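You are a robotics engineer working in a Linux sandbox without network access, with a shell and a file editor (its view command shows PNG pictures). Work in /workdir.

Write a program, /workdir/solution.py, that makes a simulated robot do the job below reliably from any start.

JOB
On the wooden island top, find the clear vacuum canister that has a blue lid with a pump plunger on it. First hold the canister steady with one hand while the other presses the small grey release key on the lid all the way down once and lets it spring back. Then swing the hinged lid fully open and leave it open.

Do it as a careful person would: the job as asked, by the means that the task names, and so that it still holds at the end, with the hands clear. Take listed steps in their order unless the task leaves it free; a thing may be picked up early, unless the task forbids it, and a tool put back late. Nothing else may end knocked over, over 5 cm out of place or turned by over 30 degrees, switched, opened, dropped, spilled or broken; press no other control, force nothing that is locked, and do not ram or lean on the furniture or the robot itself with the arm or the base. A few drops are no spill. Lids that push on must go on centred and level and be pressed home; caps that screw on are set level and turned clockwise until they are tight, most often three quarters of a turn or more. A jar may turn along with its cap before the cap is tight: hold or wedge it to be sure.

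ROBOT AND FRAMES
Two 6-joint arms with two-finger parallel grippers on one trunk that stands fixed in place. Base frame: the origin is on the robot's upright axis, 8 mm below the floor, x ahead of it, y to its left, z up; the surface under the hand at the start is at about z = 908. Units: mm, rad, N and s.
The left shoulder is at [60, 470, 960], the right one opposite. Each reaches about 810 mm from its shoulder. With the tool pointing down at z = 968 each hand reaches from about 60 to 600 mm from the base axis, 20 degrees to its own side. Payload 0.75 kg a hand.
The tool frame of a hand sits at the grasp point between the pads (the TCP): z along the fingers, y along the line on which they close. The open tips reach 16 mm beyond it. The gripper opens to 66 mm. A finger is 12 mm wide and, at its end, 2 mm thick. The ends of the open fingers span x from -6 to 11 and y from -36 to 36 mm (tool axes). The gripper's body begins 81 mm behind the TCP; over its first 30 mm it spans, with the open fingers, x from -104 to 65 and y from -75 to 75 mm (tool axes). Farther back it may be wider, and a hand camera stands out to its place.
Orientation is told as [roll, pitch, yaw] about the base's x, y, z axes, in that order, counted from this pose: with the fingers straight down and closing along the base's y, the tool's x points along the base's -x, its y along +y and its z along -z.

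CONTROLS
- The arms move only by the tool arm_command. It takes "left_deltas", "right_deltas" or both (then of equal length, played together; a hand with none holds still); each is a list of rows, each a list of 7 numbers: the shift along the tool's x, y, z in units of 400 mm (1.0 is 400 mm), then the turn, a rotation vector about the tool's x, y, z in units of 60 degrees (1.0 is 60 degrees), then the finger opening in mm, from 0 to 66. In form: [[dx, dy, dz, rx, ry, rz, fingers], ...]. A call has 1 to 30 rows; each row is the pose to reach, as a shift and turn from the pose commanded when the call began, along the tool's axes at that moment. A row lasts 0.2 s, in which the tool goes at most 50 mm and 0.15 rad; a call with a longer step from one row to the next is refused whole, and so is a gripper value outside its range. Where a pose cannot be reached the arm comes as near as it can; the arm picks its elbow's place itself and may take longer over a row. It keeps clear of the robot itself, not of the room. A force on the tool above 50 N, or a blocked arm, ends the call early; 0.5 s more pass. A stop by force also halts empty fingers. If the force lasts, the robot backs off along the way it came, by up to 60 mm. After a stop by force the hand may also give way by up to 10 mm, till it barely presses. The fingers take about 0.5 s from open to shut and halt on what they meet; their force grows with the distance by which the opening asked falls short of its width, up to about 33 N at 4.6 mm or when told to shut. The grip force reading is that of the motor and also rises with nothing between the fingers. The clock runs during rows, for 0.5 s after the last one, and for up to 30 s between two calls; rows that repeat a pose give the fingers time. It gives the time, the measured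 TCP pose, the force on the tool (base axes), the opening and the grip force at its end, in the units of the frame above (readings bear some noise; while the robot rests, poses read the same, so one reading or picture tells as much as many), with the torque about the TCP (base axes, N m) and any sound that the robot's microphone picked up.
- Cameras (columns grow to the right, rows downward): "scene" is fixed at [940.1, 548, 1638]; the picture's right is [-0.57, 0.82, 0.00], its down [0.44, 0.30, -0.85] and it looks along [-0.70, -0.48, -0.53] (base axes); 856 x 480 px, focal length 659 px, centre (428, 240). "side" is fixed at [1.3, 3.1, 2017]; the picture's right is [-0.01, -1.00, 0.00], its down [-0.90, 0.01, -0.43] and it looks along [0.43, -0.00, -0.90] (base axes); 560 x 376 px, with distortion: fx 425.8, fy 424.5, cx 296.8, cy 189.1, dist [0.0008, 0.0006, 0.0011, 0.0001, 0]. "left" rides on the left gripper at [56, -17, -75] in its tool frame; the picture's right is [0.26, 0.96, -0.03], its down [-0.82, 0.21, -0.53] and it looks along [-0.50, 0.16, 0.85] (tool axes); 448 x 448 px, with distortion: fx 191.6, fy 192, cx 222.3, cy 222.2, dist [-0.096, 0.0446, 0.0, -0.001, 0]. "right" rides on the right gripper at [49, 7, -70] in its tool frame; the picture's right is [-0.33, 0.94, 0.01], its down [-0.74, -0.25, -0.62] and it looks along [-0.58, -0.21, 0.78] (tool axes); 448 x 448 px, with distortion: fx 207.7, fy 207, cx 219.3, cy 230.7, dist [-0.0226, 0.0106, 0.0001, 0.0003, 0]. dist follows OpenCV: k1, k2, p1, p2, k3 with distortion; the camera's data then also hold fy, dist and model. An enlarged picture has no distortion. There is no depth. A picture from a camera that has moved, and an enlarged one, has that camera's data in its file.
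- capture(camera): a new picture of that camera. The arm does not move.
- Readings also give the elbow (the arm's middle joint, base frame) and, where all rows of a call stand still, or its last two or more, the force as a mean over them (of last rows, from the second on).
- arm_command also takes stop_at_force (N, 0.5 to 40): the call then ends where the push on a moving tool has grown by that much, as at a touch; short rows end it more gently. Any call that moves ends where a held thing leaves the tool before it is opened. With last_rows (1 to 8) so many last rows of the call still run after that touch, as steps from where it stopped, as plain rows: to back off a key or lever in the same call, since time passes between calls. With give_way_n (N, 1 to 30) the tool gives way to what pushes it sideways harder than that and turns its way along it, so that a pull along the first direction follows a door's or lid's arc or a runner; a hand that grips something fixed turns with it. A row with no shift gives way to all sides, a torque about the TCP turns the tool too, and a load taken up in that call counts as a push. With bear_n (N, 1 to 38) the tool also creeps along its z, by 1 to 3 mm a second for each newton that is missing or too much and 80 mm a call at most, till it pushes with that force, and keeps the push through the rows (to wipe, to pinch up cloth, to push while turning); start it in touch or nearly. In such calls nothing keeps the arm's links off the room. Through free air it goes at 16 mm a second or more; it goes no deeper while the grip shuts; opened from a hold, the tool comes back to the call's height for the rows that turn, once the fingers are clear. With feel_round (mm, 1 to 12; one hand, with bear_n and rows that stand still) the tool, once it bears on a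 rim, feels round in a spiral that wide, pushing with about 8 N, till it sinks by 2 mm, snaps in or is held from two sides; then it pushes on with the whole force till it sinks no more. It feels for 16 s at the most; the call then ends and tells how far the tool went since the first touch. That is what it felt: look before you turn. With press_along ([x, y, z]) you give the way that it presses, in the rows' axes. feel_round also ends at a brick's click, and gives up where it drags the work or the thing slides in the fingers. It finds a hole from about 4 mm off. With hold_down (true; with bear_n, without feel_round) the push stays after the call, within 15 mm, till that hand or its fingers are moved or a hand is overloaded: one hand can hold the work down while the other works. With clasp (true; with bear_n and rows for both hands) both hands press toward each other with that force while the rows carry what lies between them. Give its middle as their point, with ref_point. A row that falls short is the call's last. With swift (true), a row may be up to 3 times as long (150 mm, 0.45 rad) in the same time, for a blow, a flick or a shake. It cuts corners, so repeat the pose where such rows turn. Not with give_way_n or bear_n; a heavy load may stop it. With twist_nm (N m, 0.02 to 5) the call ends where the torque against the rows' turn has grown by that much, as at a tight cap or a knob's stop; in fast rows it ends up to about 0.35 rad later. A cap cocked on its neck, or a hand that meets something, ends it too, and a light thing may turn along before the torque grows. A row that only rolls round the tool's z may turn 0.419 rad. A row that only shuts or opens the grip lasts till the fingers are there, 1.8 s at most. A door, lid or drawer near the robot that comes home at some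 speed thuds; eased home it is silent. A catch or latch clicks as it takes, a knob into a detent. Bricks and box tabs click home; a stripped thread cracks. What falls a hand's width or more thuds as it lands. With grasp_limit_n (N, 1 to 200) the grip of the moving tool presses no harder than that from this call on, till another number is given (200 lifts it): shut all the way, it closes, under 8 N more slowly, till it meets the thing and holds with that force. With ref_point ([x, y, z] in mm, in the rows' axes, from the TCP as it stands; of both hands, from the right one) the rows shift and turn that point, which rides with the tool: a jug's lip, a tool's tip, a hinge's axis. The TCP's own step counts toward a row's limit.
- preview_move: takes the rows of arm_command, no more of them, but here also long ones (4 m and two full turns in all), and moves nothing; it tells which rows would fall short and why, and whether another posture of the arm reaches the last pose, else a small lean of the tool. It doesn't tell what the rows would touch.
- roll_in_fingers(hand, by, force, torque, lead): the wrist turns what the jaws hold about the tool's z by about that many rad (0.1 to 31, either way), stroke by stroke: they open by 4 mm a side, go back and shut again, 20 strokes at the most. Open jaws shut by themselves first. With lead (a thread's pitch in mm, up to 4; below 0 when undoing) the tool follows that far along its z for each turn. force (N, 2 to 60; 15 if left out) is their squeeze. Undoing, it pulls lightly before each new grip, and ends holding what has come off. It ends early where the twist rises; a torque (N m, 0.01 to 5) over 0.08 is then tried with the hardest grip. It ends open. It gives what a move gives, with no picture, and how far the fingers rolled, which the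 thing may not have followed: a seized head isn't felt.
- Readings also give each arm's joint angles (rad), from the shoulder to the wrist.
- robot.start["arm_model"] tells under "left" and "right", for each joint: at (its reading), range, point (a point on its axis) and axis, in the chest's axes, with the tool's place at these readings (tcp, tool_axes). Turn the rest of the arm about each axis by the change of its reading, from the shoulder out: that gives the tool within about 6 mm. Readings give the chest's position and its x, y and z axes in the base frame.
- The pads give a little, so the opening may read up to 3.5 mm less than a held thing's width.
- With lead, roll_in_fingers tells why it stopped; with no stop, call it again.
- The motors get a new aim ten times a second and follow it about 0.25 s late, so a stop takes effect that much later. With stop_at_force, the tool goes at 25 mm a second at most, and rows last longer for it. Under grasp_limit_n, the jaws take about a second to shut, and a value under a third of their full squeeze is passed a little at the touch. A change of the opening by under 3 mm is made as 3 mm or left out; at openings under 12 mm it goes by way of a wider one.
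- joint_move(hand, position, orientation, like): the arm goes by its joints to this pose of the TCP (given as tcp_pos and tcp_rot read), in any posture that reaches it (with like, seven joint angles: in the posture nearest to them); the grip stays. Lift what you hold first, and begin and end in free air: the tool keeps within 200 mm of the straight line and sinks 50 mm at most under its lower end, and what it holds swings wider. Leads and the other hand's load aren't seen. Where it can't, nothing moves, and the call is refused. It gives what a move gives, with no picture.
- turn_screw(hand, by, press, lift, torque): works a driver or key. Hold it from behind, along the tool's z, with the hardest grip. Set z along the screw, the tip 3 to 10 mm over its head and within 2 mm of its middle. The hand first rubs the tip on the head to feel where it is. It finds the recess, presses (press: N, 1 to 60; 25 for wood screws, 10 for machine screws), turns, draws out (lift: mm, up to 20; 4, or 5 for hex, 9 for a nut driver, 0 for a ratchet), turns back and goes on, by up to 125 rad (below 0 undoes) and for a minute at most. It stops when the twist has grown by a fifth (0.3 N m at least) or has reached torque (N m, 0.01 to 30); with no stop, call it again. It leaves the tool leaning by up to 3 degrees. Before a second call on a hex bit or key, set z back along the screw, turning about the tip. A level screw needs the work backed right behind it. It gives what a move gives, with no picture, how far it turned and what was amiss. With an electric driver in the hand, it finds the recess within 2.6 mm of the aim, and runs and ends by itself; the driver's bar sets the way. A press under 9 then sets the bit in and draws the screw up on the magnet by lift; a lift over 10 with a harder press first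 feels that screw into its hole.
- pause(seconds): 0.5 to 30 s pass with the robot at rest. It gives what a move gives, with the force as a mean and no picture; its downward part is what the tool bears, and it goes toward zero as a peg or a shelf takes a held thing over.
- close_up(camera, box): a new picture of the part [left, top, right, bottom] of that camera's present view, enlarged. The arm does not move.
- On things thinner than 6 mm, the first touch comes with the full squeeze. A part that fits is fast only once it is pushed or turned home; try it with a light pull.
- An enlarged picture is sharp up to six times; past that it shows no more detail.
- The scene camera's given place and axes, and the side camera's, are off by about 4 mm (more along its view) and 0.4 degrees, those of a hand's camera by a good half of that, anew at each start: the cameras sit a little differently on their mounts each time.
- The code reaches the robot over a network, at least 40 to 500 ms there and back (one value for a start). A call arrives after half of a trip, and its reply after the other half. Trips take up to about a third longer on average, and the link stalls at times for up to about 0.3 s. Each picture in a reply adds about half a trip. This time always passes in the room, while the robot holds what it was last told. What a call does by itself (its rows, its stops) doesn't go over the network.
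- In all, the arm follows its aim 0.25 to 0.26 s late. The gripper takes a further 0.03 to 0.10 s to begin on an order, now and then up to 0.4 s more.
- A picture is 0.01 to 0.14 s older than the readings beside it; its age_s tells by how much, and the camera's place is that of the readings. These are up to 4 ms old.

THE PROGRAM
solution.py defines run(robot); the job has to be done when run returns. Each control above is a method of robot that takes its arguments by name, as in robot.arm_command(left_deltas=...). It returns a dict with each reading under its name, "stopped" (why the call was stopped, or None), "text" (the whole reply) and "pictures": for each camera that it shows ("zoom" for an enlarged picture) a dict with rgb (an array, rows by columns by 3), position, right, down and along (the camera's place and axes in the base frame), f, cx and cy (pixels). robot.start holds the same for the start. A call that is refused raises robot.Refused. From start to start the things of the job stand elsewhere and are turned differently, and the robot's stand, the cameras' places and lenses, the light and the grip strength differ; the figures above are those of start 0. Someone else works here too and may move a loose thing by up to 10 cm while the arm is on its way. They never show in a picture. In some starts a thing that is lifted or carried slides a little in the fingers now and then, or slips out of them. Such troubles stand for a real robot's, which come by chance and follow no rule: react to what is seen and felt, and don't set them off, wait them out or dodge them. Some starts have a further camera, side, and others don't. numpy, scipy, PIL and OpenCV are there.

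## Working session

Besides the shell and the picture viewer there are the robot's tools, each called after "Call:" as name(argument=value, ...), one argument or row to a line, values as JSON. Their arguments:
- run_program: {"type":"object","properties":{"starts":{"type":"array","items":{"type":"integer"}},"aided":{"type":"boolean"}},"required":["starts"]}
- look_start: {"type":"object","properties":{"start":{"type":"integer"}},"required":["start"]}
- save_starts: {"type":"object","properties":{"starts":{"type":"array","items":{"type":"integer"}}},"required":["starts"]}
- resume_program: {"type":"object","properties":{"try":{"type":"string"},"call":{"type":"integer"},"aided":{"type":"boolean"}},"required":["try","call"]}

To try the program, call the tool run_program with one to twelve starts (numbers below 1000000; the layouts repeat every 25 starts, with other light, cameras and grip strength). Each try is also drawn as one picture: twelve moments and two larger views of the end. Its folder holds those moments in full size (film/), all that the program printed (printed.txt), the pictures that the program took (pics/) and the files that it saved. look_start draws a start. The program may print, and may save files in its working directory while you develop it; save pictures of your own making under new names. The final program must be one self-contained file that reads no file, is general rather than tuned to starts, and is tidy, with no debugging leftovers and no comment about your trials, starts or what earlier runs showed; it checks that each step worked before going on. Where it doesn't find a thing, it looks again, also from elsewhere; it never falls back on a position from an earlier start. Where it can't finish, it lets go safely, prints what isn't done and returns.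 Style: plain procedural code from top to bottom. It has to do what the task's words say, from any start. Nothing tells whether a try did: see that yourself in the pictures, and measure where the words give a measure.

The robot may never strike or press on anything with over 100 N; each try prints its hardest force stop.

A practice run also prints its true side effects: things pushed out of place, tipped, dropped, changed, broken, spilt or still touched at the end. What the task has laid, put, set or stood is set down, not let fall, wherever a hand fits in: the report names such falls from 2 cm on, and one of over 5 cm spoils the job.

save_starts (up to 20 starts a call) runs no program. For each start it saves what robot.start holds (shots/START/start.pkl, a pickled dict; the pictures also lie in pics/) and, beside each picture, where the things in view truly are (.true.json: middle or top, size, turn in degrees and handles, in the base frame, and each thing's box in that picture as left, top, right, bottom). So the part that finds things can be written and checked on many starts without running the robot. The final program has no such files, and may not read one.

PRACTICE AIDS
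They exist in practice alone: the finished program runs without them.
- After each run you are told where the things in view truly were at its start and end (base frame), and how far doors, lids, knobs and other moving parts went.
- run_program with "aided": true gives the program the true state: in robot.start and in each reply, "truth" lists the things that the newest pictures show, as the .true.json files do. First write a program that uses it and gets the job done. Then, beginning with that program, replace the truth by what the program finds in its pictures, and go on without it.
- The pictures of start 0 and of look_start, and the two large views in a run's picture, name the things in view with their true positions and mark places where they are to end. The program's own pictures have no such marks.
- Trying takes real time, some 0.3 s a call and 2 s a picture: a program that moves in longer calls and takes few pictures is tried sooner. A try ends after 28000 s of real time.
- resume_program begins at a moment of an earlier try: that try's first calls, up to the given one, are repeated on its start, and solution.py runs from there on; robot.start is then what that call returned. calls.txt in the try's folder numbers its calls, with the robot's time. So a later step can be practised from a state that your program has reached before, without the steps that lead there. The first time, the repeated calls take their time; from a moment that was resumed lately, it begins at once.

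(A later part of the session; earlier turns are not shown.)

View /workdir/pics/z1.png

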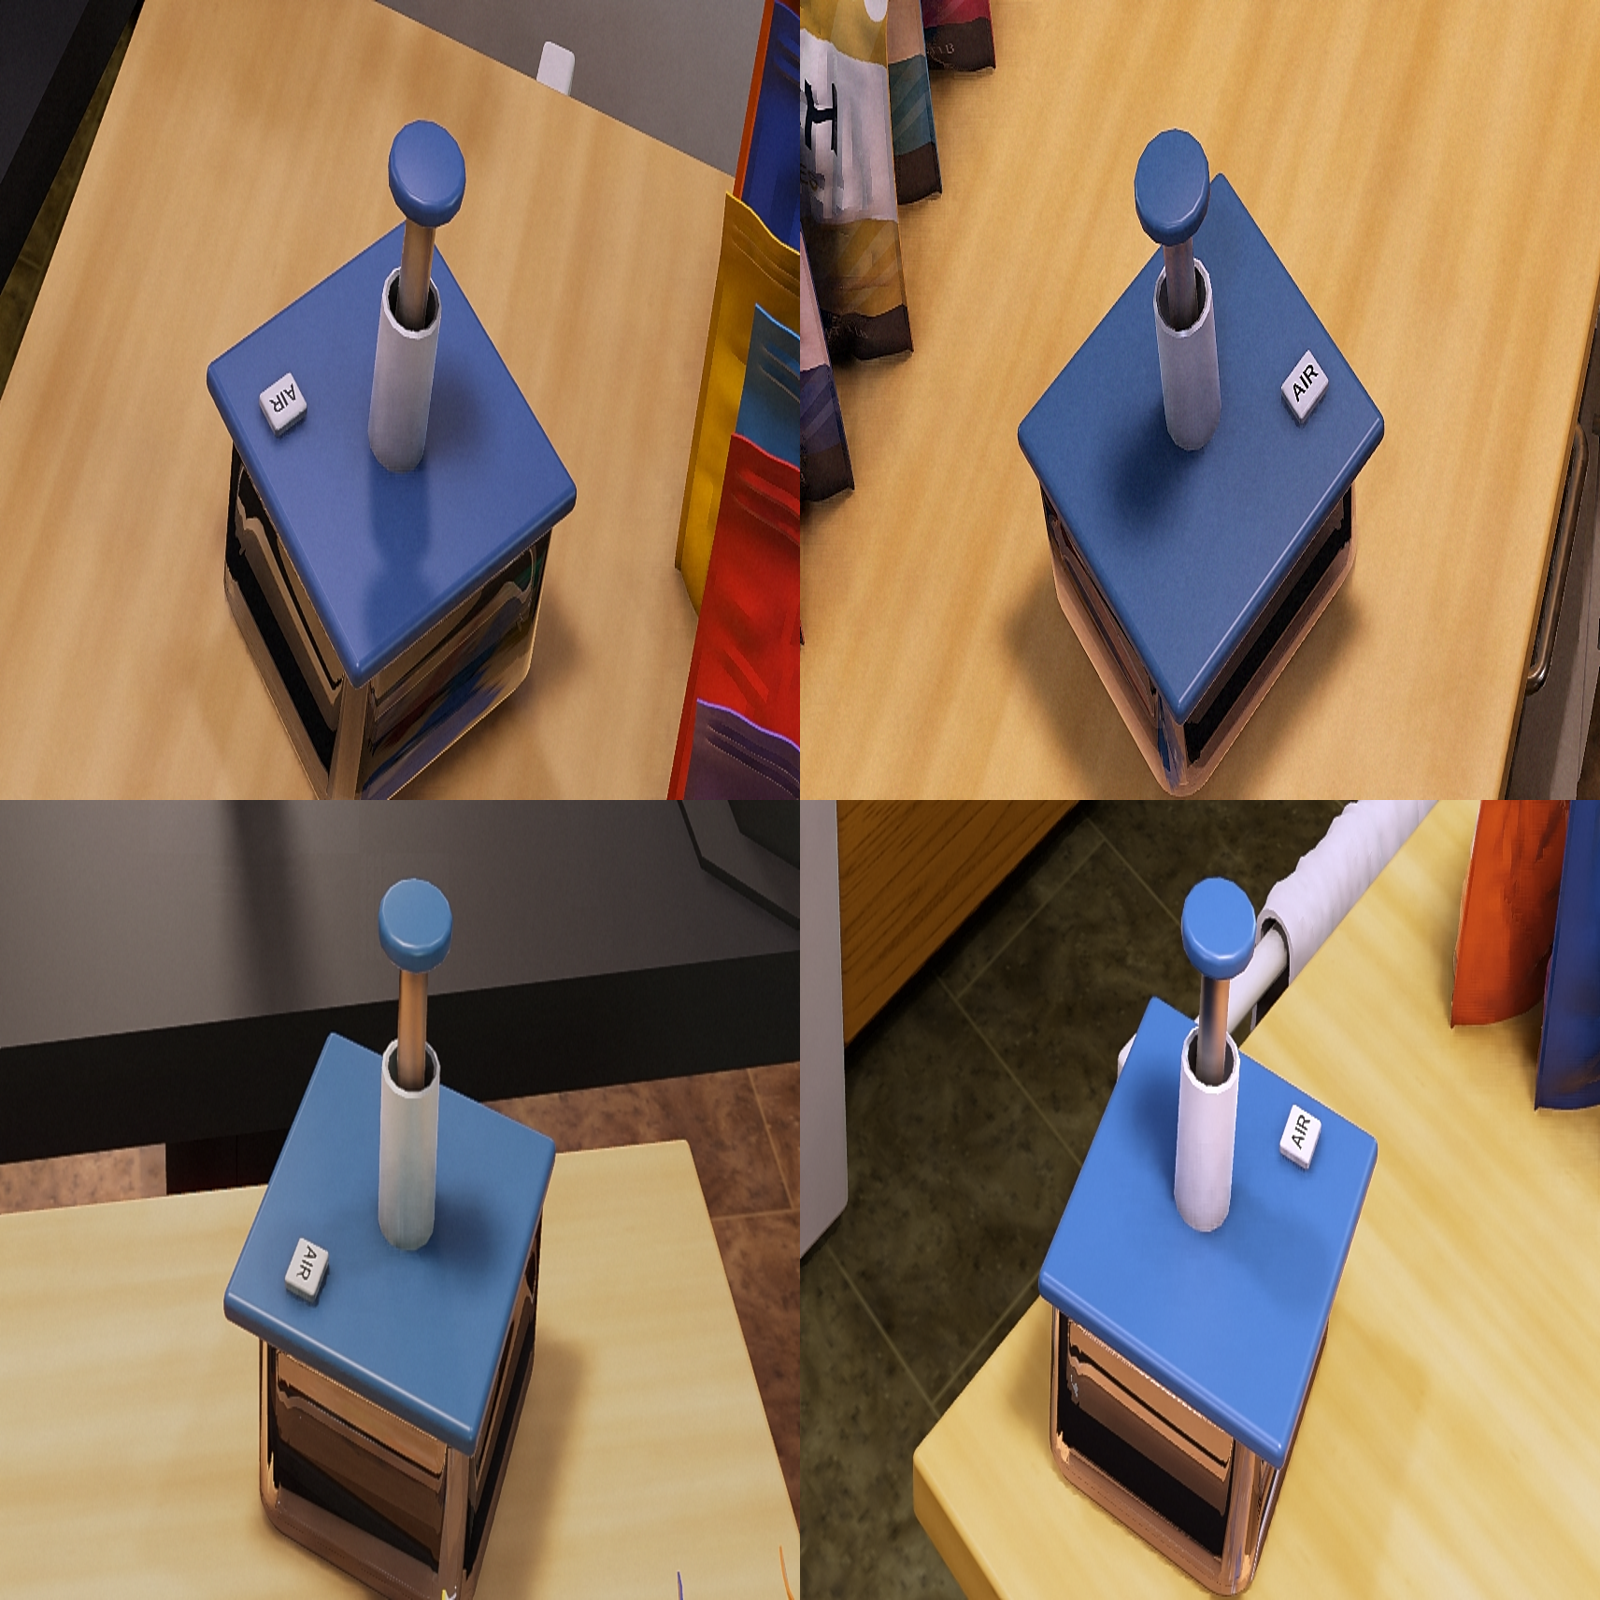

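View /workdir/pics/z2.png

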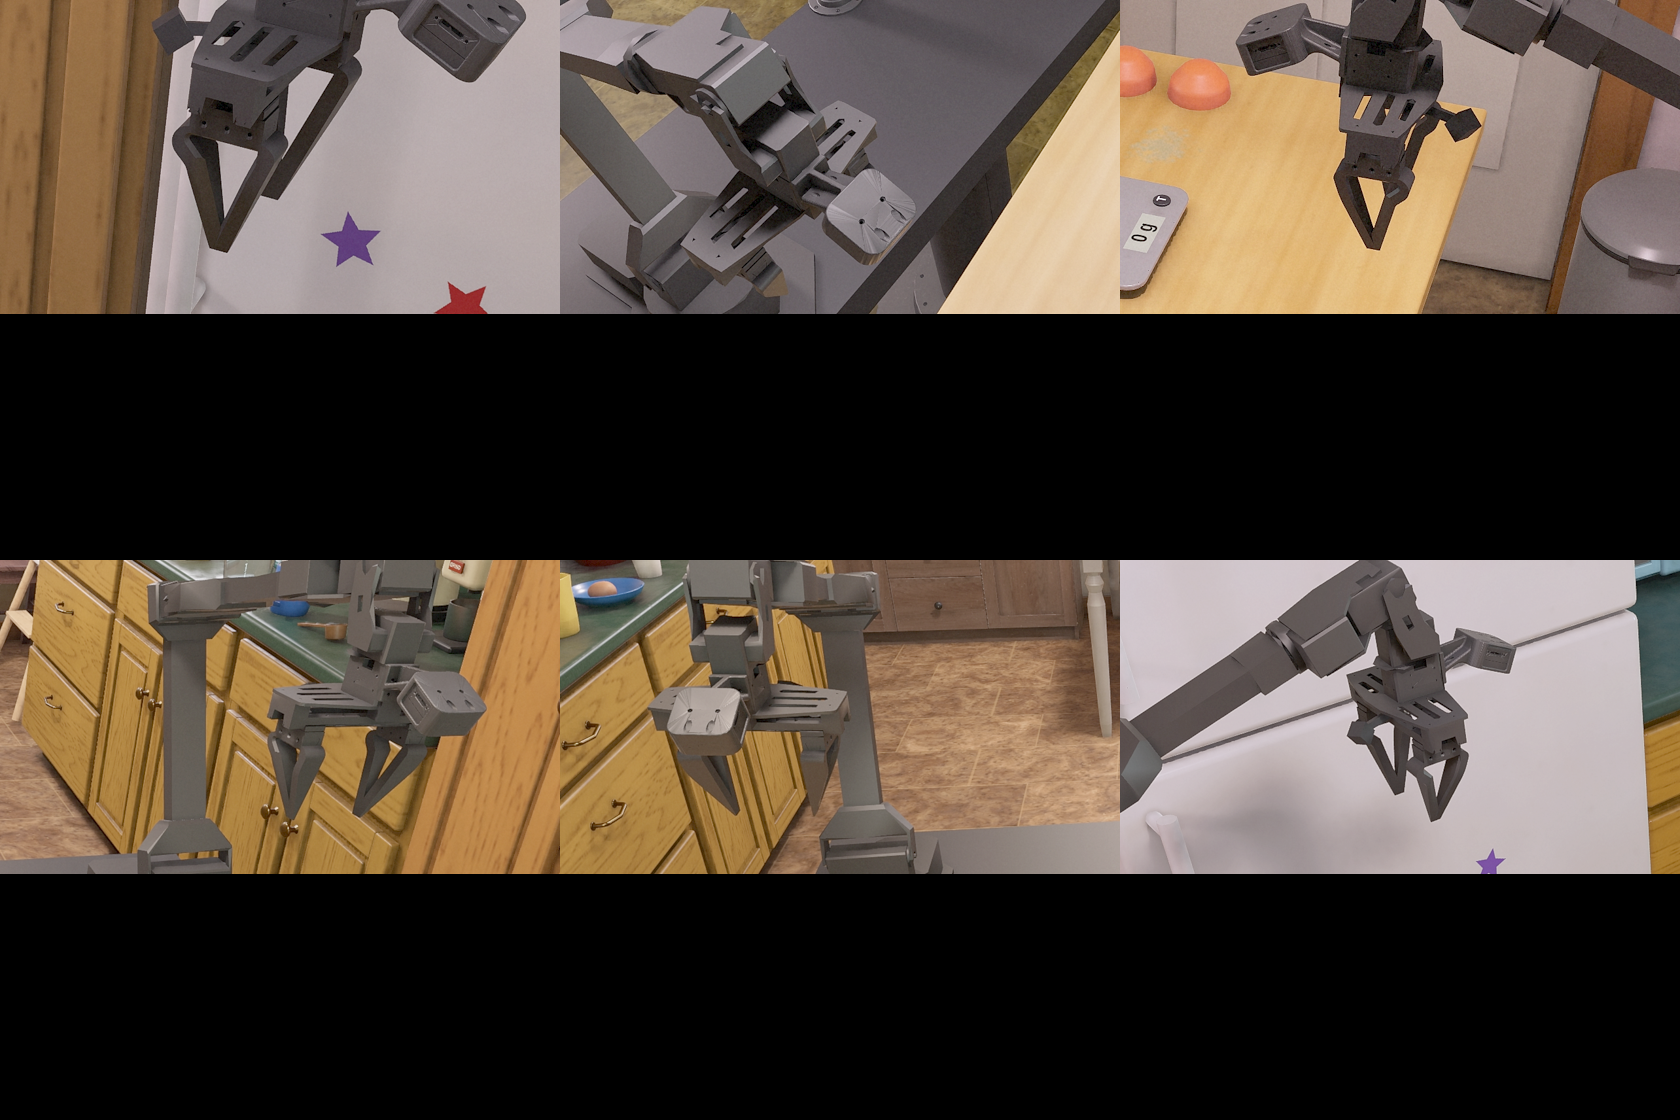

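```bash
cd /workdir; mkdir -p dev; cat > dev/meas.py <<'E'
import pickle,numpy as np,cv2
from scipy.optimize import least_squares
from scipy.spatial.transform import Rotation as Ro
def proj(p,P):
    d=np.atleast_2d(P)-p['position']
    return np.c_[p['cx']+p['f']*(d@p['right'])/(d@p['along']),p['cy']+p['f']*(d@p['down'])/(d@p['along'])]
def circ(r,z,c=(0,0)):
    a=np.linspace(0,2*np.pi,40);return np.c_[c[0]+r*np.cos(a),c[1]+r*np.sin(a),a*0+z]
def rect(x0,x1,y0,y1,z): return np.array([[x0,y0,z],[x1,y0,z],[x1,y1,z],[x0,y1,z],[x0,y0,z]],float)
tiles=[]
keypx={2:(283,401),3:(1305-800,385),5:(306,1264-800),21:(1301-800,1132-800)}
for s in (2,3,5,21):
    z=pickle.load(open(f'runs/003_start{s}/zooms.pkl','rb'));p=z['scene'];c=z['truth']['vacuum canister']
    R=Ro.from_euler('z',c['yaw'],degrees=True).as_matrix();C=np.array(c['centre']);C[2]-=40
    off=np.array(keypx[s])*[856/800,480/800]-proj(p,C+R@[50,-40,97.5])[0]
    im=cv2.resize(p['rgb'],None,fx=2,fy=2,interpolation=cv2.INTER_CUBIC)
    for L in (rect(-75,75,-79,65,92),rect(-75,75,-79,65,80),rect(-75,75,-65,65,0),rect(40,60,-48,-32,97.5),circ(15,92),circ(15,152),circ(18,200),circ(18,210)):
        uv=proj(p,L@R.T+C)+off
        cv2.polylines(im,[np.int32(uv*2*16)],False,(255,0,0),1,cv2.LINE_AA,4)
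    tiles.append(im[:,456:1256]);print(off)
cv2.imwrite('pics/z3.png',np.vstack([np.hstack(tiles[:2]),np.hstack(tiles[2:])])[:,:,::-1])
E
python3 dev/meas.py
```

```text
[-7.1327507  22.47593306]
[-8.90455866  8.85169444]
[ 4.32084659 12.98179597]
[ 0.36217566 -0.82093111]
```

View /workdir/pics/z3.png

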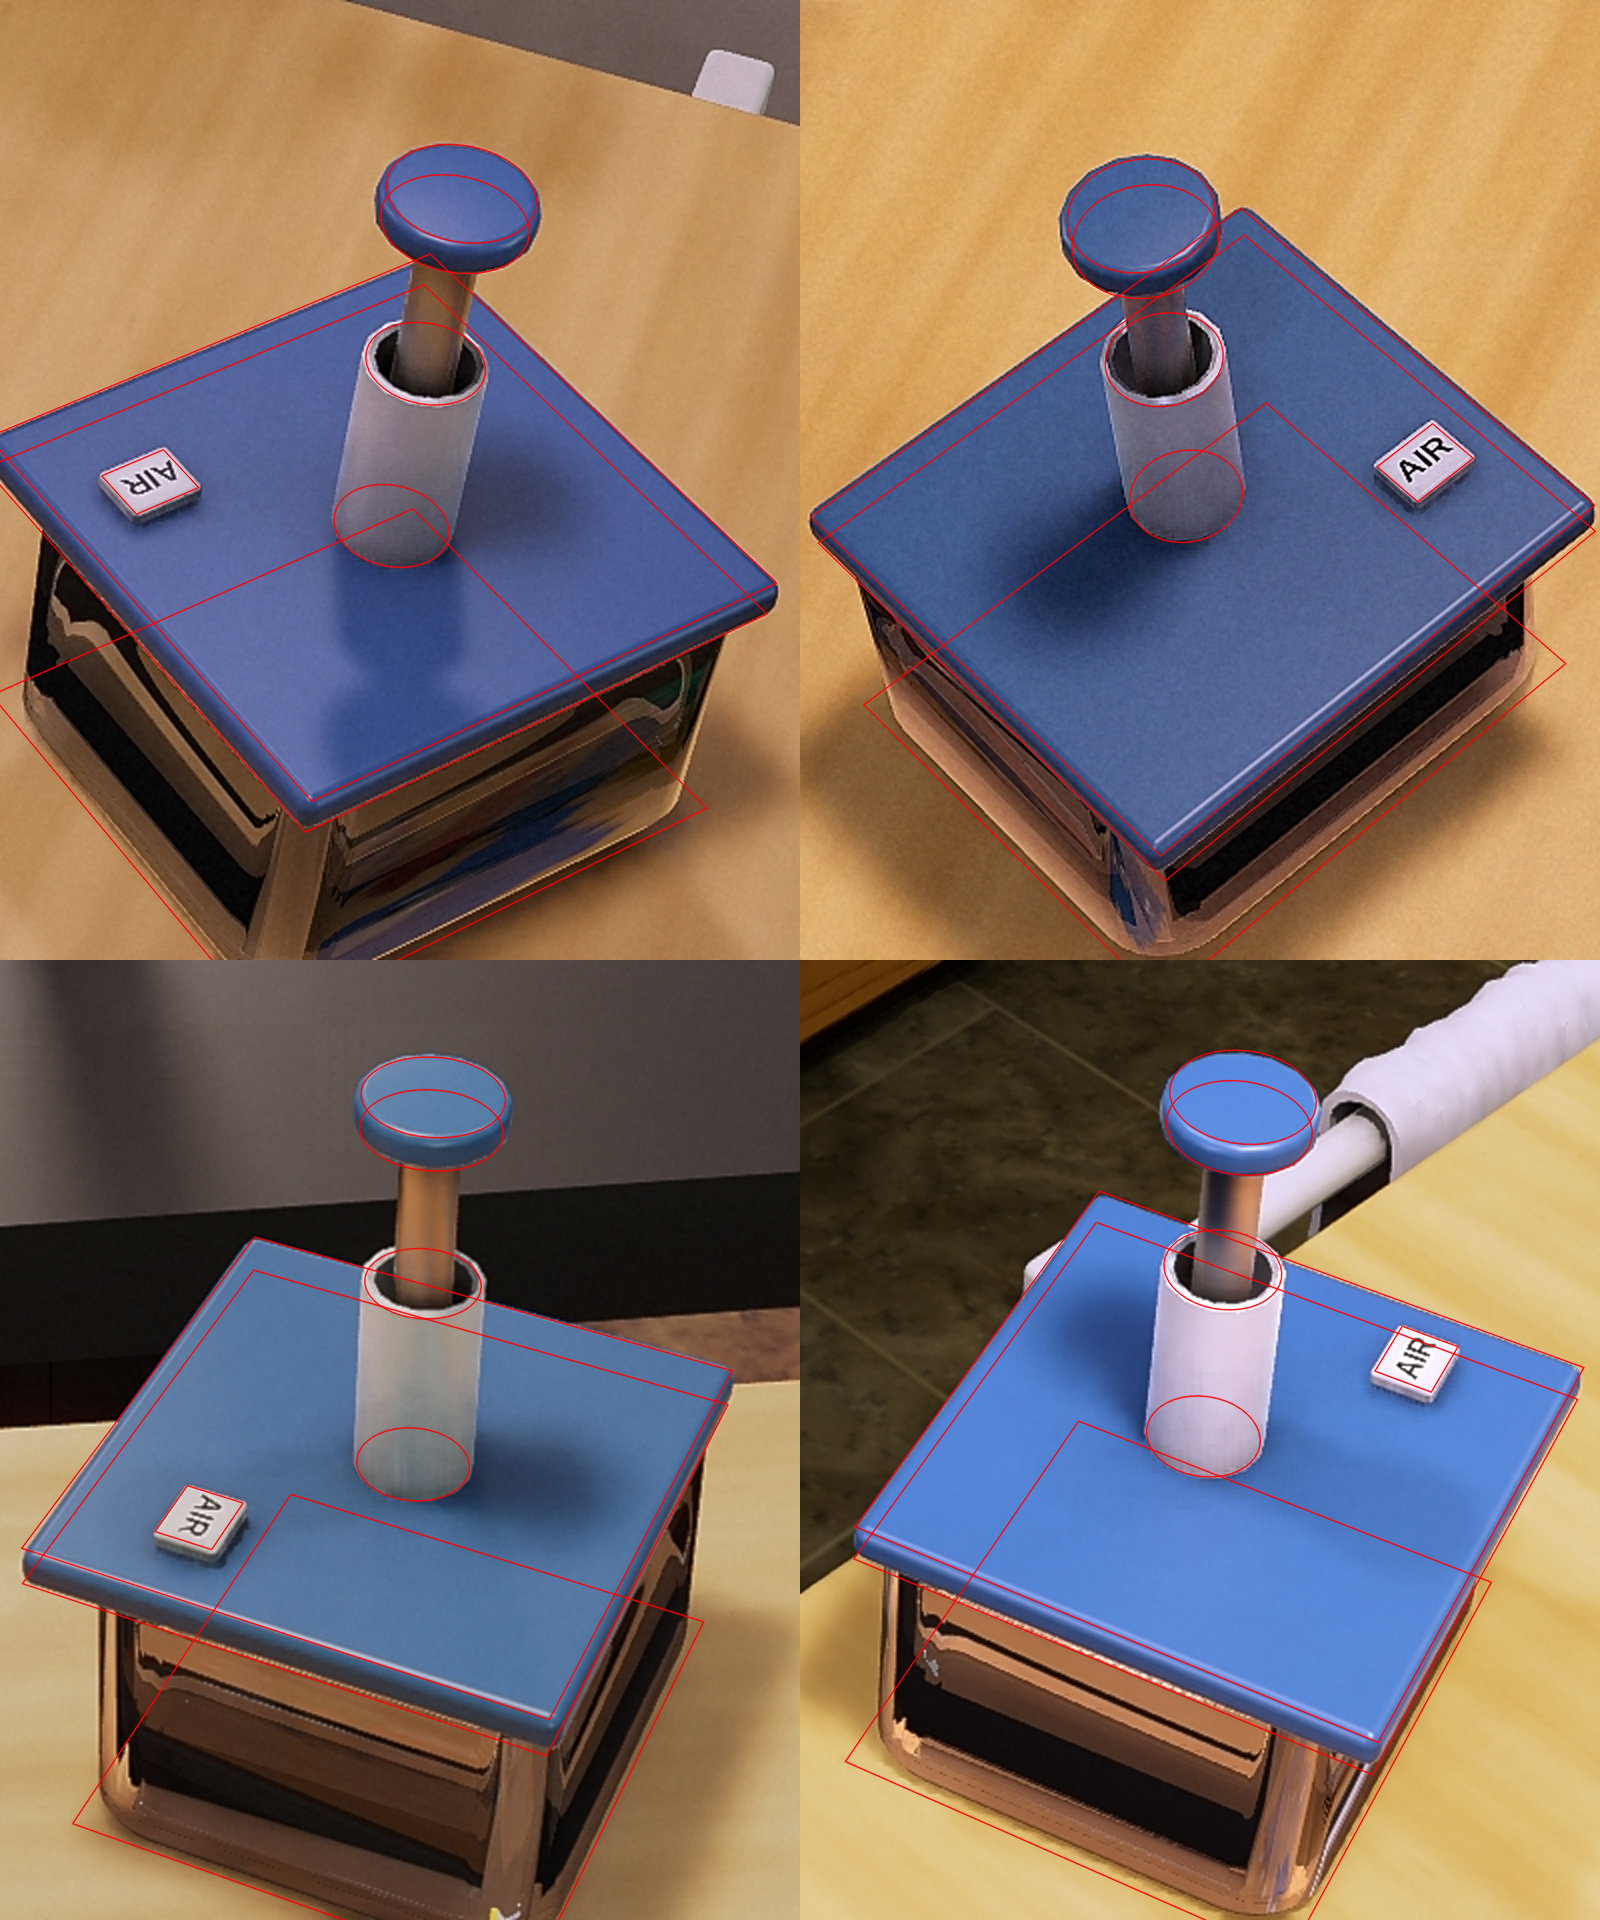

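```bash
cd /workdir; cat > dev/lib0.py <<'E'
import numpy as np, pickle, cv2
from scipy.spatial.transform import Rotation as Rot
HANDS=('left','right')
DOWN=np.diag([-1.,1.,-1.])
def pose(R,p):
    T=np.eye(4);T[:3,:3]=R;T[:3,3]=p;return T
def shift(x,y,z): return pose(np.eye(3),[x,y,z])
def turn(ax,a): return pose(Rot.from_euler(ax,a,degrees=True).as_matrix(),[0,0,0])
def app(T,P): return np.asarray(P,float)@T[:3,:3].T+T[:3,3]
inv=np.linalg.inv
def read(r,h): return pose(Rot.from_euler('xyz',r[h+'_tcp_rot']).as_matrix()@DOWN,r[h+'_tcp_pos'])
def aim(az,dip,spin=0): return Rot.from_euler('ZYZ',[az,90+dip,spin],degrees=True).as_matrix()
def tip_pose(R,p): return pose(R,p)@shift(0,0,-16)
def rv(R): return Rot.from_matrix(R[:3,:3]).as_rotvec()
def line(A,B,step=35,rad=0.12):
    w=rv(inv(A)@B);d=B[:3,3]-A[:3,3]
    n=int(max(1,np.ceil(np.linalg.norm(d)/step),np.ceil(np.linalg.norm(w)/rad)))
    return [pose(A[:3,:3]@Rot.from_rotvec(w*i/n).as_matrix(),A[:3,3]+d*i/n) for i in range(1,n+1)]
S={}
SH={'left':np.array([60,470,960.]),'right':np.array([60,-470,960.])}
def begin(robot):
    S['r']=robot.start
    S['cmd']={h:read(robot.start,h) for h in HANDS}
    S['open']={h:round(min(66,max(0,robot.start[h+'_opening']))) for h in HANDS}
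    S['log']=[]
def play(robot,paths,**kw):
    n=max(len(p) for p in paths.values())
    paths={h:p+[p[-1]]*(n-len(p)) for h,p in paths.items()}
    for i in range(0,n,30):
        rows={}
        for h,p in paths.items():
            D=[inv(S['cmd'][h])@T for T in p[i:i+30]]
            rows[h+'_deltas']=[[*map(float,d[:3,3]/400),*map(float,rv(d)/(np.pi/3)),float(S['open'][h])] for d in D]
            S['cmd'][h]=p[i:i+30][-1]
        r=S['r']=robot.arm_command(**rows,**kw)
        if r['stopped']: print('STOPPED',r['stopped']);break
    return r
def go(robot,goals,step=35,**kw):
    return play(robot,{h:line(S['cmd'][h],T,step) for h,T in goals.items()},**kw)
def truth(r): return {t['name']:t for t in r['truth']}
def true_can(r):
    c=truth(r)['vacuum canister'];return shift(*(np.array(c['centre'])-[0,0,40]))@turn('z',c['yaw'])
def report(tag,hs=HANDS):
    r=S['r']
    for h in hs:
        T=read(r,h);C=S['cmd'][h]
        print(tag,h,r['clock'],'pos',np.round(T[:3,3]),'err',np.round(T[:3,3]-C[:3,3],1),np.round(np.degrees(rv(T@inv(C))),1),'F',r[h+'_ft_force'],'q',np.round(r[h+'_joint angles'],2),r[h+'_opening'])
    ex=[k for k in r if not any(s in k for s in('tcp_','force','torque','opening','joint','elbow','chest','clock','text','truth','pictures','stopped'))]
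    if ex: print({k:r[k] for k in ex})
def snap(robot,cam,tag):
    r=robot.capture(camera=cam)
    S['log'].append(dict(tag=tag,cam=cam,pic=r['pictures'][cam],read={h:read(S['r'],h) for h in HANDS},open=dict(S['open']),truth=r.get('truth'),can=S.get('can')))
    return r
def azim(h,p): d=np.asarray(p)-SH[h];return np.degrees(np.arctan2(d[1],d[0]))
E
cat > dev/e1.py <<'E'
def run(robot):
    begin(robot)
    C=S['can']=true_can(robot.start)
    pr='left' if -C[1,1]>0 else 'right'; ho='right' if pr=='left' else 'left'
    key=app(C,[50,-40,97.5]);bar=app(C,[0,0,125]);lip=app(C,[0,-79,72])
    S['open'][pr]=0
    Rp=aim(azim(pr,key),50);Rh=aim(azim(ho,bar),25)
    go(robot,{pr:tip_pose(Rp,key+[0,0,40])@shift(0,0,-90),ho:pose(Rh,bar)@shift(-20,0,-150)});report('far')
    for h in HANDS: r=snap(robot,h,'far')
    print(r.keys())
    go(robot,{pr:tip_pose(Rp,key+[0,0,35]),ho:pose(Rh,bar)@shift(-15,0,-60)});report('near')
    for h in HANDS: snap(robot,h,'near')
    snap(robot,'scene','near')
    go(robot,{pr:tip_pose(Rp,key+[0,0,40])@shift(0,0,-110),ho:pose(aim(azim(ho,bar),45,90 if ho=='left' else -90),bar)@shift(0,0,-130)});report('spin')
    snap(robot,ho,'spin')
    go(robot,{pr:tip_pose(aim(azim(pr,lip),20,90 if pr=='left' else -90),lip+[0,0,50])@shift(0,0,-60)});report('lip',[pr])
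    snap(robot,pr,'lip')
    snap(robot,'scene','lip')
    pickle.dump(S['log'],open('log.pkl','wb'))
E
cat dev/lib0.py dev/e1.py > solution.py
```

```text
(no output)
```

Call:
run_program(
  starts=[0,5,8],
  aided=true,
)

```text
start 0: the program ran to its end; ended at 13 s after 12 calls; force stops 0; side effects: vacuum box lid was not taken as far as it goes; picture: runs/004_start0/film.png
truly, at the start (base frame, mm): vacuum canister middle [474.0, 55.0, 948.0], turned -157.0 degrees; vacuum release key middle [412.0, 73.0, 1003.0], slid to -0.0 (shut 0.0, open 3.0); vacuum canister lid middle [471.0, 61.0, 996.0], turned to -0.0 degrees (shut 0.0, open 100.0); kitchen scale tare button middle [543.0, -463.0, 927.0], slid to -0.0 (shut 0.0, open 2.0); green shaker lid middle [596.0, -209.0, 1099.0], turned -92.0 degrees; kitchen scale middle [631.0, -410.0, 917.0], turned -92.0 degrees; orange half middle [568.0, -694.0, 926.0], turned -92.0 degrees; island right drawer middle [455.0, -420.0, 765.0], slid to 0.0 (shut 0.0, open 300.0); green shaker bottle middle [596.0, -209.0, 990.0], turned -92.0 degrees; juice glass middle [676.0, -577.0, 951.0], turned -92.0 degrees
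truly, at the end (base frame, mm): vacuum canister middle [474.0, 55.0, 948.0], turned -157.0 degrees; vacuum release key middle [412.0, 73.0, 1003.0], slid to -0.0 (shut 0.0, open 3.0); vacuum canister lid middle [471.0, 61.0, 996.0], turned to -0.0 degrees (shut 0.0, open 100.0); vacuum pump plunger middle [474.0, 55.0, 1095.0], slid to -0.0 (shut 0.0, open 40.0); powder scoop middle [555.0, -96.0, 916.0], turned -126.0 degrees; green shaker lid middle [596.0, -209.0, 1099.0], turned -92.0 degrees; green shaker bottle middle [596.0, -209.0, 990.0], turned -92.0 degrees; island left drawer middle [471.0, 159.0, 765.0], slid to 0.0 (shut 0.0, open 300.0); protein tub lid middle [726.0, -228.0, 1023.0], turned -92.0 degrees; peach electrolytes pouch middle [781.0, 252.0, 1007.0], turned 170.0 degrees; cocoa protein pouch middle [793.0, 46.0, 1013.0], turned 170.0 degrees; daily greens pouch middle [791.0, 121.0, 1012.0], turned 170.0 degrees; vanilla protein pouch middle [798.0, 187.0, 1014.0], turned 170.0 degrees; coffee protein pouch middle [802.0, -19.0, 1008.0], turned 170.0 degrees; protein tub middle [726.0, -228.0, 968.0], turned -92.0 degrees; berry collagen pouch middle [790.0, 325.0, 1010.0], turned 172.0 degrees
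truly, parts that move: vacuum release key slides from 0 (shut) to 3 (open) mm: -0 at the start, -0 to -0 on the way, -0 at the end; vacuum canister lid turns from 0 (shut) to 100 (open) degrees: -0 at the start, -0 to -0 on the way, -0 at the end; kitchen scale tare button slides from 0 (shut) to 2 (open) mm: -0 at the start, -0 to -0 on the way, -0 at the end; island right drawer slides from 0 (shut) to 300 (open) mm: 0 at the start, 0 to 0 on the way, 0 at the end; vacuum pump plunger slides from 0 (shut) to 40 (open) mm: -0 at the start, -0 to -0 on the way, -0 at the end; island left drawer slides from 0 (shut) to 300 (open) mm: 0 at the start, 0 to 0 on the way, 0 at the end
far left 3.2 pos [ 366.  126. 1123.] err [-1.5  3.  -4.1] [1.  0.4 0.2] F [-8.7, 10.2, -7.1] q [ 0.85 -0.08  0.    1.61 -0.01  0.94  0.  ] 0.0
far right 3.2 pos [ 394.  -50. 1109.] err [-0.7 -5.4 -5.2] [-1.   0.3 -0.4] F [-9.2, -11.7, -4.1] q [ 0.9   0.01  0.    1.77 -0.02  0.25  0.01] 65.9
dict_keys(['stopped', 'text', 'taken', 'truth', 'pictures'])
near left 4.7 pos [ 404.   84. 1049.] err [-1.4  4.4 -3.9] [1.  0.4 0.1] F [-9.5, 11.2, -3.6] q [ 0.84  0.12  0.    1.61 -0.01  0.74  0.  ] 0.0
near right 4.7 pos [ 444.   13. 1066.] err [-0.4 -4.1 -6.3] [-1.2  0.3 -0.1] F [-10.1, -13.3, -2.2] q [ 0.9   0.3   0.    1.52 -0.02  0.2   0.01] 65.9
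spin left 8.5 pos [ 361.  130. 1125.] err [  2.   -3.4 -17.4] [ 1.9  1.1 -0.1] F [0.3, 1.2, -9.2] q [ 0.85 -0.09  0.    1.6  -0.01  0.97  0.  ] 0.0
spin right 8.5 pos [ 421.  -14. 1100.] err [  3.8   3.1 -25.2] [-2.   1.5 -0.5] F [0.4, -1.4, -9.7] q [ 0.9   0.3   0.    1.2  -0.01  0.89 -1.56] 65.9
lip left 12.8 pos [ 389.  173. 1056.] err [-0.7 -1.9 -0.4] [0.4 0.2 0.1] F [3.8, -4.0, 5.4] q [ 0.74 -0.23  0.    2.28 -3.05  0.13  1.48] 0.0

start 5: the program ran to its end; ended at 12 s after 12 calls; force stops 0; side effects: vacuum box lid was not taken as far as it goes; picture: runs/004_start5/film.png
truly, at the start (base frame, mm): vacuum canister middle [501.0, 32.0, 933.0], turned -32.0 degrees; vacuum release key middle [523.0, -28.0, 988.0], slid to -0.0 (shut 0.0, open 3.0); vacuum canister lid middle [498.0, 27.0, 981.0], turned to -0.0 degrees (shut 0.0, open 100.0); green shaker lid middle [673.0, -454.0, 1085.0], turned -91.0 degrees; green shaker bottle middle [673.0, -454.0, 976.0], turned -91.0 degrees
truly, at the end (base frame, mm): vacuum canister middle [501.0, 32.0, 933.0], turned -32.0 degrees; vacuum release key middle [523.0, -28.0, 988.0], slid to -0.0 (shut 0.0, open 3.0); vacuum canister lid middle [498.0, 27.0, 981.0], turned to -0.0 degrees (shut 0.0, open 100.0); vacuum pump plunger middle [501.0, 32.0, 1081.0], slid to -0.0 (shut 0.0, open 40.0); island left drawer middle [545.0, -87.0, 751.0], slid to 0.0 (shut 0.0, open 300.0); powder scoop middle [674.0, -316.0, 901.0], turned -86.0 degrees; peach electrolytes pouch middle [853.0, 8.0, 992.0], turned 171.0 degrees; whey protein pouch middle [860.0, 149.0, 996.0], turned 177.0 degrees; berry collagen pouch middle [862.0, 81.0, 996.0], turned 173.0 degrees
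truly, parts that move: vacuum release key slides from 0 (shut) to 3 (open) mm: -0 at the start, -0 to -0 on the way, -0 at the end; vacuum canister lid turns from 0 (shut) to 100 (open) degrees: -0 at the start, -0 to -0 on the way, -0 at the end; vacuum pump plunger slides from 0 (shut) to 40 (open) mm: -0 at the start, -0 to -0 on the way, -0 at the end; island left drawer slides from 0 (shut) to 300 (open) mm: 0 at the start, 0 to 0 on the way, 0 at the end
far left 3.2 pos [ 410.  123. 1101.] err [-0.3  1.6  1.2] [ 0.3 -0.2  0.3] F [0.9, 0.7, 5.8] q [ 0.78 -0.12  0.    1.96 -0.06  0.17  0.06] 65.9
far right 3.2 pos [ 474.  -81. 1106.] err [ 0.6 -5.4 -5.8] [-1.1  0.7 -0.5] F [-13.7, -13.7, -7.6] q [ 0.76  0.3   0.    1.17 -0.01  1.    0.  ] 0.0
dict_keys(['stopped', 'text', 'taken', 'truth', 'pictures'])
near left 4.5 pos [ 464.   67. 1050.] err [-2.9  1.2 -7.1] [ 1.1  0.5 -0. ] F [-9.9, 10.6, -2.3] q [ 0.79  0.18  0.    1.76 -0.08  0.09  0.08] 65.9
near right 4.5 pos [ 514.  -41. 1032.] err [-1.3 -5.5 -5.8] [-1.1  0.7 -0.3] F [-16.3, -15.2, -5.3] q [ 0.76  0.51  0.    1.07 -0.01  0.88  0.  ] 0.0
spin left 8.2 pos [ 438.   96. 1087.] err [  2.5  -1.1 -22.5] [1.5 1.8 0.4] F [1.0, 2.5, -9.7] q [ 0.78  0.13  0.    1.49 -0.    0.78 -1.56] 65.9
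spin right 8.2 pos [ 468.  -82. 1108.] err [  4.4   2.6 -18.9] [-1.4  1.  -0.2] F [17.0, 14.7, 5.8] q [ 0.76  0.28  0.    1.17 -0.01  1.02  0.  ] 0.0
lip right 12.0 pos [ 412.  -85. 1030.] err [  0.9   2.4 -11.5] [-0.2  2.4 -1.2] F [-0.9, 20.6, 2.0] q [ 0.84  0.06  0.    2.04 -3.02  0.15  1.49] 0.0

start 8: the program ran to its end; ended at 16 s after 12 calls; force stops 0; side effects: vacuum box lid was not taken as far as it goes; picture: runs/004_start8/film.png
truly, at the start (base frame, mm): vacuum canister middle [474.0, -54.0, 933.0], turned 171.0 degrees; vacuum release key middle [431.0, -6.0, 988.0], slid to -0.0 (shut 0.0, open 3.0); vacuum canister lid middle [475.0, -48.0, 981.0], turned to -0.0 degrees (shut 0.0, open 100.0); green shaker lid middle [694.0, -409.0, 1084.0], turned -87.0 degrees; green shaker bottle middle [694.0, -409.0, 975.0], turned -87.0 degrees
truly, at the end (base frame, mm): vacuum canister middle [474.0, -54.0, 933.0], turned 171.0 degrees; vacuum release key middle [431.0, -6.0, 988.0], slid to -0.0 (shut 0.0, open 3.0); vacuum canister lid middle [475.0, -48.0, 981.0], turned to -0.0 degrees (shut 0.0, open 100.0); vacuum pump plunger middle [474.0, -54.0, 1080.0], slid to -0.0 (shut 0.0, open 40.0); island left drawer middle [538.0, -53.0, 750.0], slid to 0.0 (shut 0.0, open 300.0); powder scoop middle [684.0, -271.0, 900.0], turned -81.0 degrees; peach electrolytes pouch middle [838.0, 66.0, 992.0], turned 175.0 degrees; berry collagen pouch middle [841.0, 139.0, 995.0], turned 177.0 degrees; whey protein pouch middle [834.0, 207.0, 995.0], turned -179.0 degrees; green shaker lid middle [694.0, -409.0, 1084.0], turned -87.0 degrees; vanilla protein pouch middle [860.0, 3.0, 999.0], turned 175.0 degrees; green shaker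 bottle middle [694.0, -409.0, 975.0], turned -87.0 degrees; daily greens pouch middle [859.0, -64.0, 997.0], turned 175.0 degrees
truly, parts that move: vacuum release key slides from 0 (shut) to 3 (open) mm: -0 at the start, -0 to -0 on the way, -0 at the end; vacuum canister lid turns from 0 (shut) to 100 (open) degrees: -0 at the start, -0 to -0 on the way, -0 at the end; vacuum pump plunger slides from 0 (shut) to 40 (open) mm: -0 at the start, -0 to -0 on the way, -0 at the end; island left drawer slides from 0 (shut) to 300 (open) mm: 0 at the start, 0 to 0 on the way, 0 at the end
far left 3.5 pos [ 389.   49. 1108.] err [-0.2  2.3 -3.5] [ 1.2 -0.   0.3] F [-9.4, 13.1, -6.4] q [ 0.91  0.17  0.    1.35 -0.02  0.95  0.01] 0.0
far right 3.5 pos [ 383. -144. 1102.] err [-0.7  0.1  2.4] [-0.5 -0.5  0.1] F [-1.3, -0.1, 6.1] q [ 0.79 -0.23  0.    2.07 -0.06  0.17  0.05] 65.9
dict_keys(['stopped', 'text', 'taken', 'truth', 'pictures'])
near left 5.8 pos [ 424.    5. 1035.] err [-0.6  3.5 -2.6] [1.2 0.  0.1] F [-10.9, 14.8, -4.5] q [ 0.91  0.38  0.    1.28 -0.02  0.8   0.  ] 0.0
near right 5.8 pos [ 437.  -91. 1053.] err [-3.3 -2.5 -3.7] [-0.9  0.2  0.1] F [-9.6, -9.2, 0.7] q [ 0.79  0.06  0.    1.9  -0.06  0.06  0.05] 65.9
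spin left 10.7 pos [ 385.   52. 1110.] err [  3.7  -4.9 -17.4] [ 1.7  0.4 -0. ] F [12.1, -15.3, 4.7] q [ 0.92  0.16  0.    1.35 -0.02  0.97  0.  ] 0.0
spin right 10.7 pos [ 412. -118. 1090.] err [  2.6   1.3 -19.9] [-1.8  1.4 -0.2] F [3.0, 2.1, -8.5] q [ 0.79  0.01  0.    1.63 -0.01  0.75 -1.56] 65.9
lip left 15.1 pos [ 437.   75. 1044.] err [ 0.1 -0.3  2.5] [-0.   0.5  0.6] F [1.6, -0.7, 5.3] q [ 0.81  0.11  0.    1.94 -3.04  0.13  1.48] 0.0
```

```bash
cd /workdir; cat > dev/show.py <<'E'
import sys,pickle,numpy as np,cv2
sys.path.insert(0,'dev')
from lib0 import *
def proj(p,P):
    d=np.atleast_2d(P)-p['position'];z=np.maximum(d@p['along'],1)
    x=d@p['right']/z;y=d@p['down']/z
    k1,k2,p1,p2,k3=p.get('dist',[0]*5);r2=x*x+y*y;g=1+k1*r2+k2*r2**2+k3*r2**3
    return np.c_[p['cx']+p['f']*(x*g+2*p1*x*y+p2*(r2+2*x*x)),p['cy']+p.get('fy',p['f'])*(y*g+p1*(r2+2*y*y)+2*p2*x*y)]
def rect(x0,x1,y0,y1,z):
    c=np.array([[x0,y0,z],[x1,y0,z],[x1,y1,z],[x0,y1,z],[x0,y0,z]],float)
    return np.vstack([np.linspace(c[i],c[i+1],10) for i in range(4)])
rows=[]
for d in sys.argv[1:]:
    t=[]
    for e in pickle.load(open(d+'/log.pkl','rb')):
        if e['cam'] not in HANDS: continue
        im=e['pic']['rgb'].copy()
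        for L in (rect(-75,75,-79,65,92),rect(39,61,-49,-31,97.5)):
            cv2.polylines(im,[np.int32(np.clip(proj(e['pic'],app(e['can'],L)),-2000,2000)*16)],False,(255,0,0),1,cv2.LINE_AA,4)
        cv2.putText(im,e['tag']+' '+e['cam'],(5,20),0,.6,(255,255,0),2)
        t.append(cv2.resize(im,(400,400)))
    rows+=t
while len(rows)%5: rows.append(rows[0]*0)
cv2.imwrite('pics/h.png',np.vstack([np.hstack(rows[i:i+5]) for i in range(0,len(rows),5)])[:,:,::-1])
E
python3 dev/show.py runs/004_start{0,5,8}; python3 - <<'E'
import pickle,sys,numpy as np
sys.path.insert(0,'dev')
from lib0 import *
for i in range(0,40,3):
    s=pickle.load(open(f'shots/{i}/start.pkl','rb'))
    o=[]
    for h in HANDS:
        p=s['pictures'][h];T=inv(read(s,h))
        o+=[np.round(app(T,p['position'])),np.round(T[:3,:3]@p['along'],2),p['f'],p['rgb'].shape[:2],p['model']]
    print(i,*o,s['pictures']['scene']['f'],s['pictures']['scene']['rgb'].shape,s['pictures']['side']['rgb'].shape)
E
```

```text
0 [ 57. -18. -75.] [-0.5   0.16  0.85] 191.6 (448, 448) radial [ 49.   6. -70.] [-0.58 -0.21  0.79] 207.7 (448, 448) radial 659.4 (480, 856, 3) (376, 560, 3)
3 [ 48. -16. -71.] [-0.57  0.09  0.81] 228.6 (448, 448) radial [ 48.  18. -70.] [-0.62 -0.13  0.77] 217.9 (448, 448) radial 659.4 (480, 856, 3) (376, 560, 3)
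6 [ 52. -20. -74.] [-0.65  0.1   0.75] 215.1 (448, 448) radial [ 56.  18. -74.] [-0.61 -0.13  0.78] 200.4 (448, 448) radial 659.4 (480, 856, 3) (376, 560, 3)
9 [ 51. -17. -72.] [-0.59  0.19  0.78] 213.3 (448, 448) radial [ 52.  12. -71.] [-0.56 -0.15  0.81] 204.4 (448, 448) radial 559.3 (480, 856, 3) (376, 560, 3)
12 [ 51. -19. -70.] [-0.61  0.2   0.77] 193.9 (448, 448) radial [ 48.   8. -73.] [-0.54 -0.18  0.82] 211.5 (448, 448) radial 659.4 (480, 856, 3) (376, 560, 3)
15 [ 51. -18. -73.] [-0.58  0.17  0.8 ] 202.5 (448, 448) radial [ 52.  18. -71.] [-0.52 -0.19  0.83] 210.4 (448, 448) radial 628.5 (480, 856, 3) (376, 560, 3)
18 [ 53. -17. -74.] [-0.59  0.1   0.8 ] 188.3 (448, 448) radial [ 49.  13. -70.] [-0.62 -0.18  0.76] 203.8 (448, 448) radial 659.4 (480, 856, 3) (376, 560, 3)
21 [ 51. -12. -74.] [-0.61  0.12  0.78] 217.0 (448, 448) radial [ 46.   9. -70.] [-0.61 -0.13  0.78] 208.9 (448, 448) radial 659.4 (480, 856, 3) (376, 560, 3)
24 [ 51. -13. -73.] [-0.56  0.13  0.82] 213.7 (448, 448) radial [ 50.  11. -74.] [-0.53 -0.13  0.84] 248.5 (448, 448) radial 659.4 (480, 856, 3) (376, 560, 3)
27 [ 47. -17. -70.] [-0.56  0.08  0.82] 225.2 (448, 448) radial [ 56.  12. -72.] [-0.61 -0.22  0.76] 207.8 (448, 448) radial 659.4 (480, 856, 3) (376, 560, 3)
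30 [ 48. -19. -71.] [-0.65  0.13  0.75] 239.5 (448, 448) radial [ 47.  15. -71.] [-0.61 -0.22  0.76] 238.0 (448, 448) radial 659.4 (480, 856, 3) (376, 560, 3)
33 [ 56. -15. -74.] [-0.52  0.2   0.83] 222.8 (448, 448) radial [ 49.  10. -71.] [-0.64 -0.11  0.76] 181.7 (448, 448) radial 659.4 (480, 856, 3) (376, 560, 3)
36 [ 50. -16. -73.] [-0.63  0.1   0.77] 186.8 (448, 448) radial [ 52.  10. -71.] [-0.63 -0.14  0.76] 176.9 (448, 448) radial 659.4 (480, 856, 3) (376, 560, 3)
39 [ 52.  -8. -69.] [-0.56  0.15  0.81] 211.3 (448, 448) radial [ 53.   9. -71.] [-0.63 -0.12  0.77] 190.1 (448, 448) radial 659.4 (480, 856, 3) (376, 560, 3)
```

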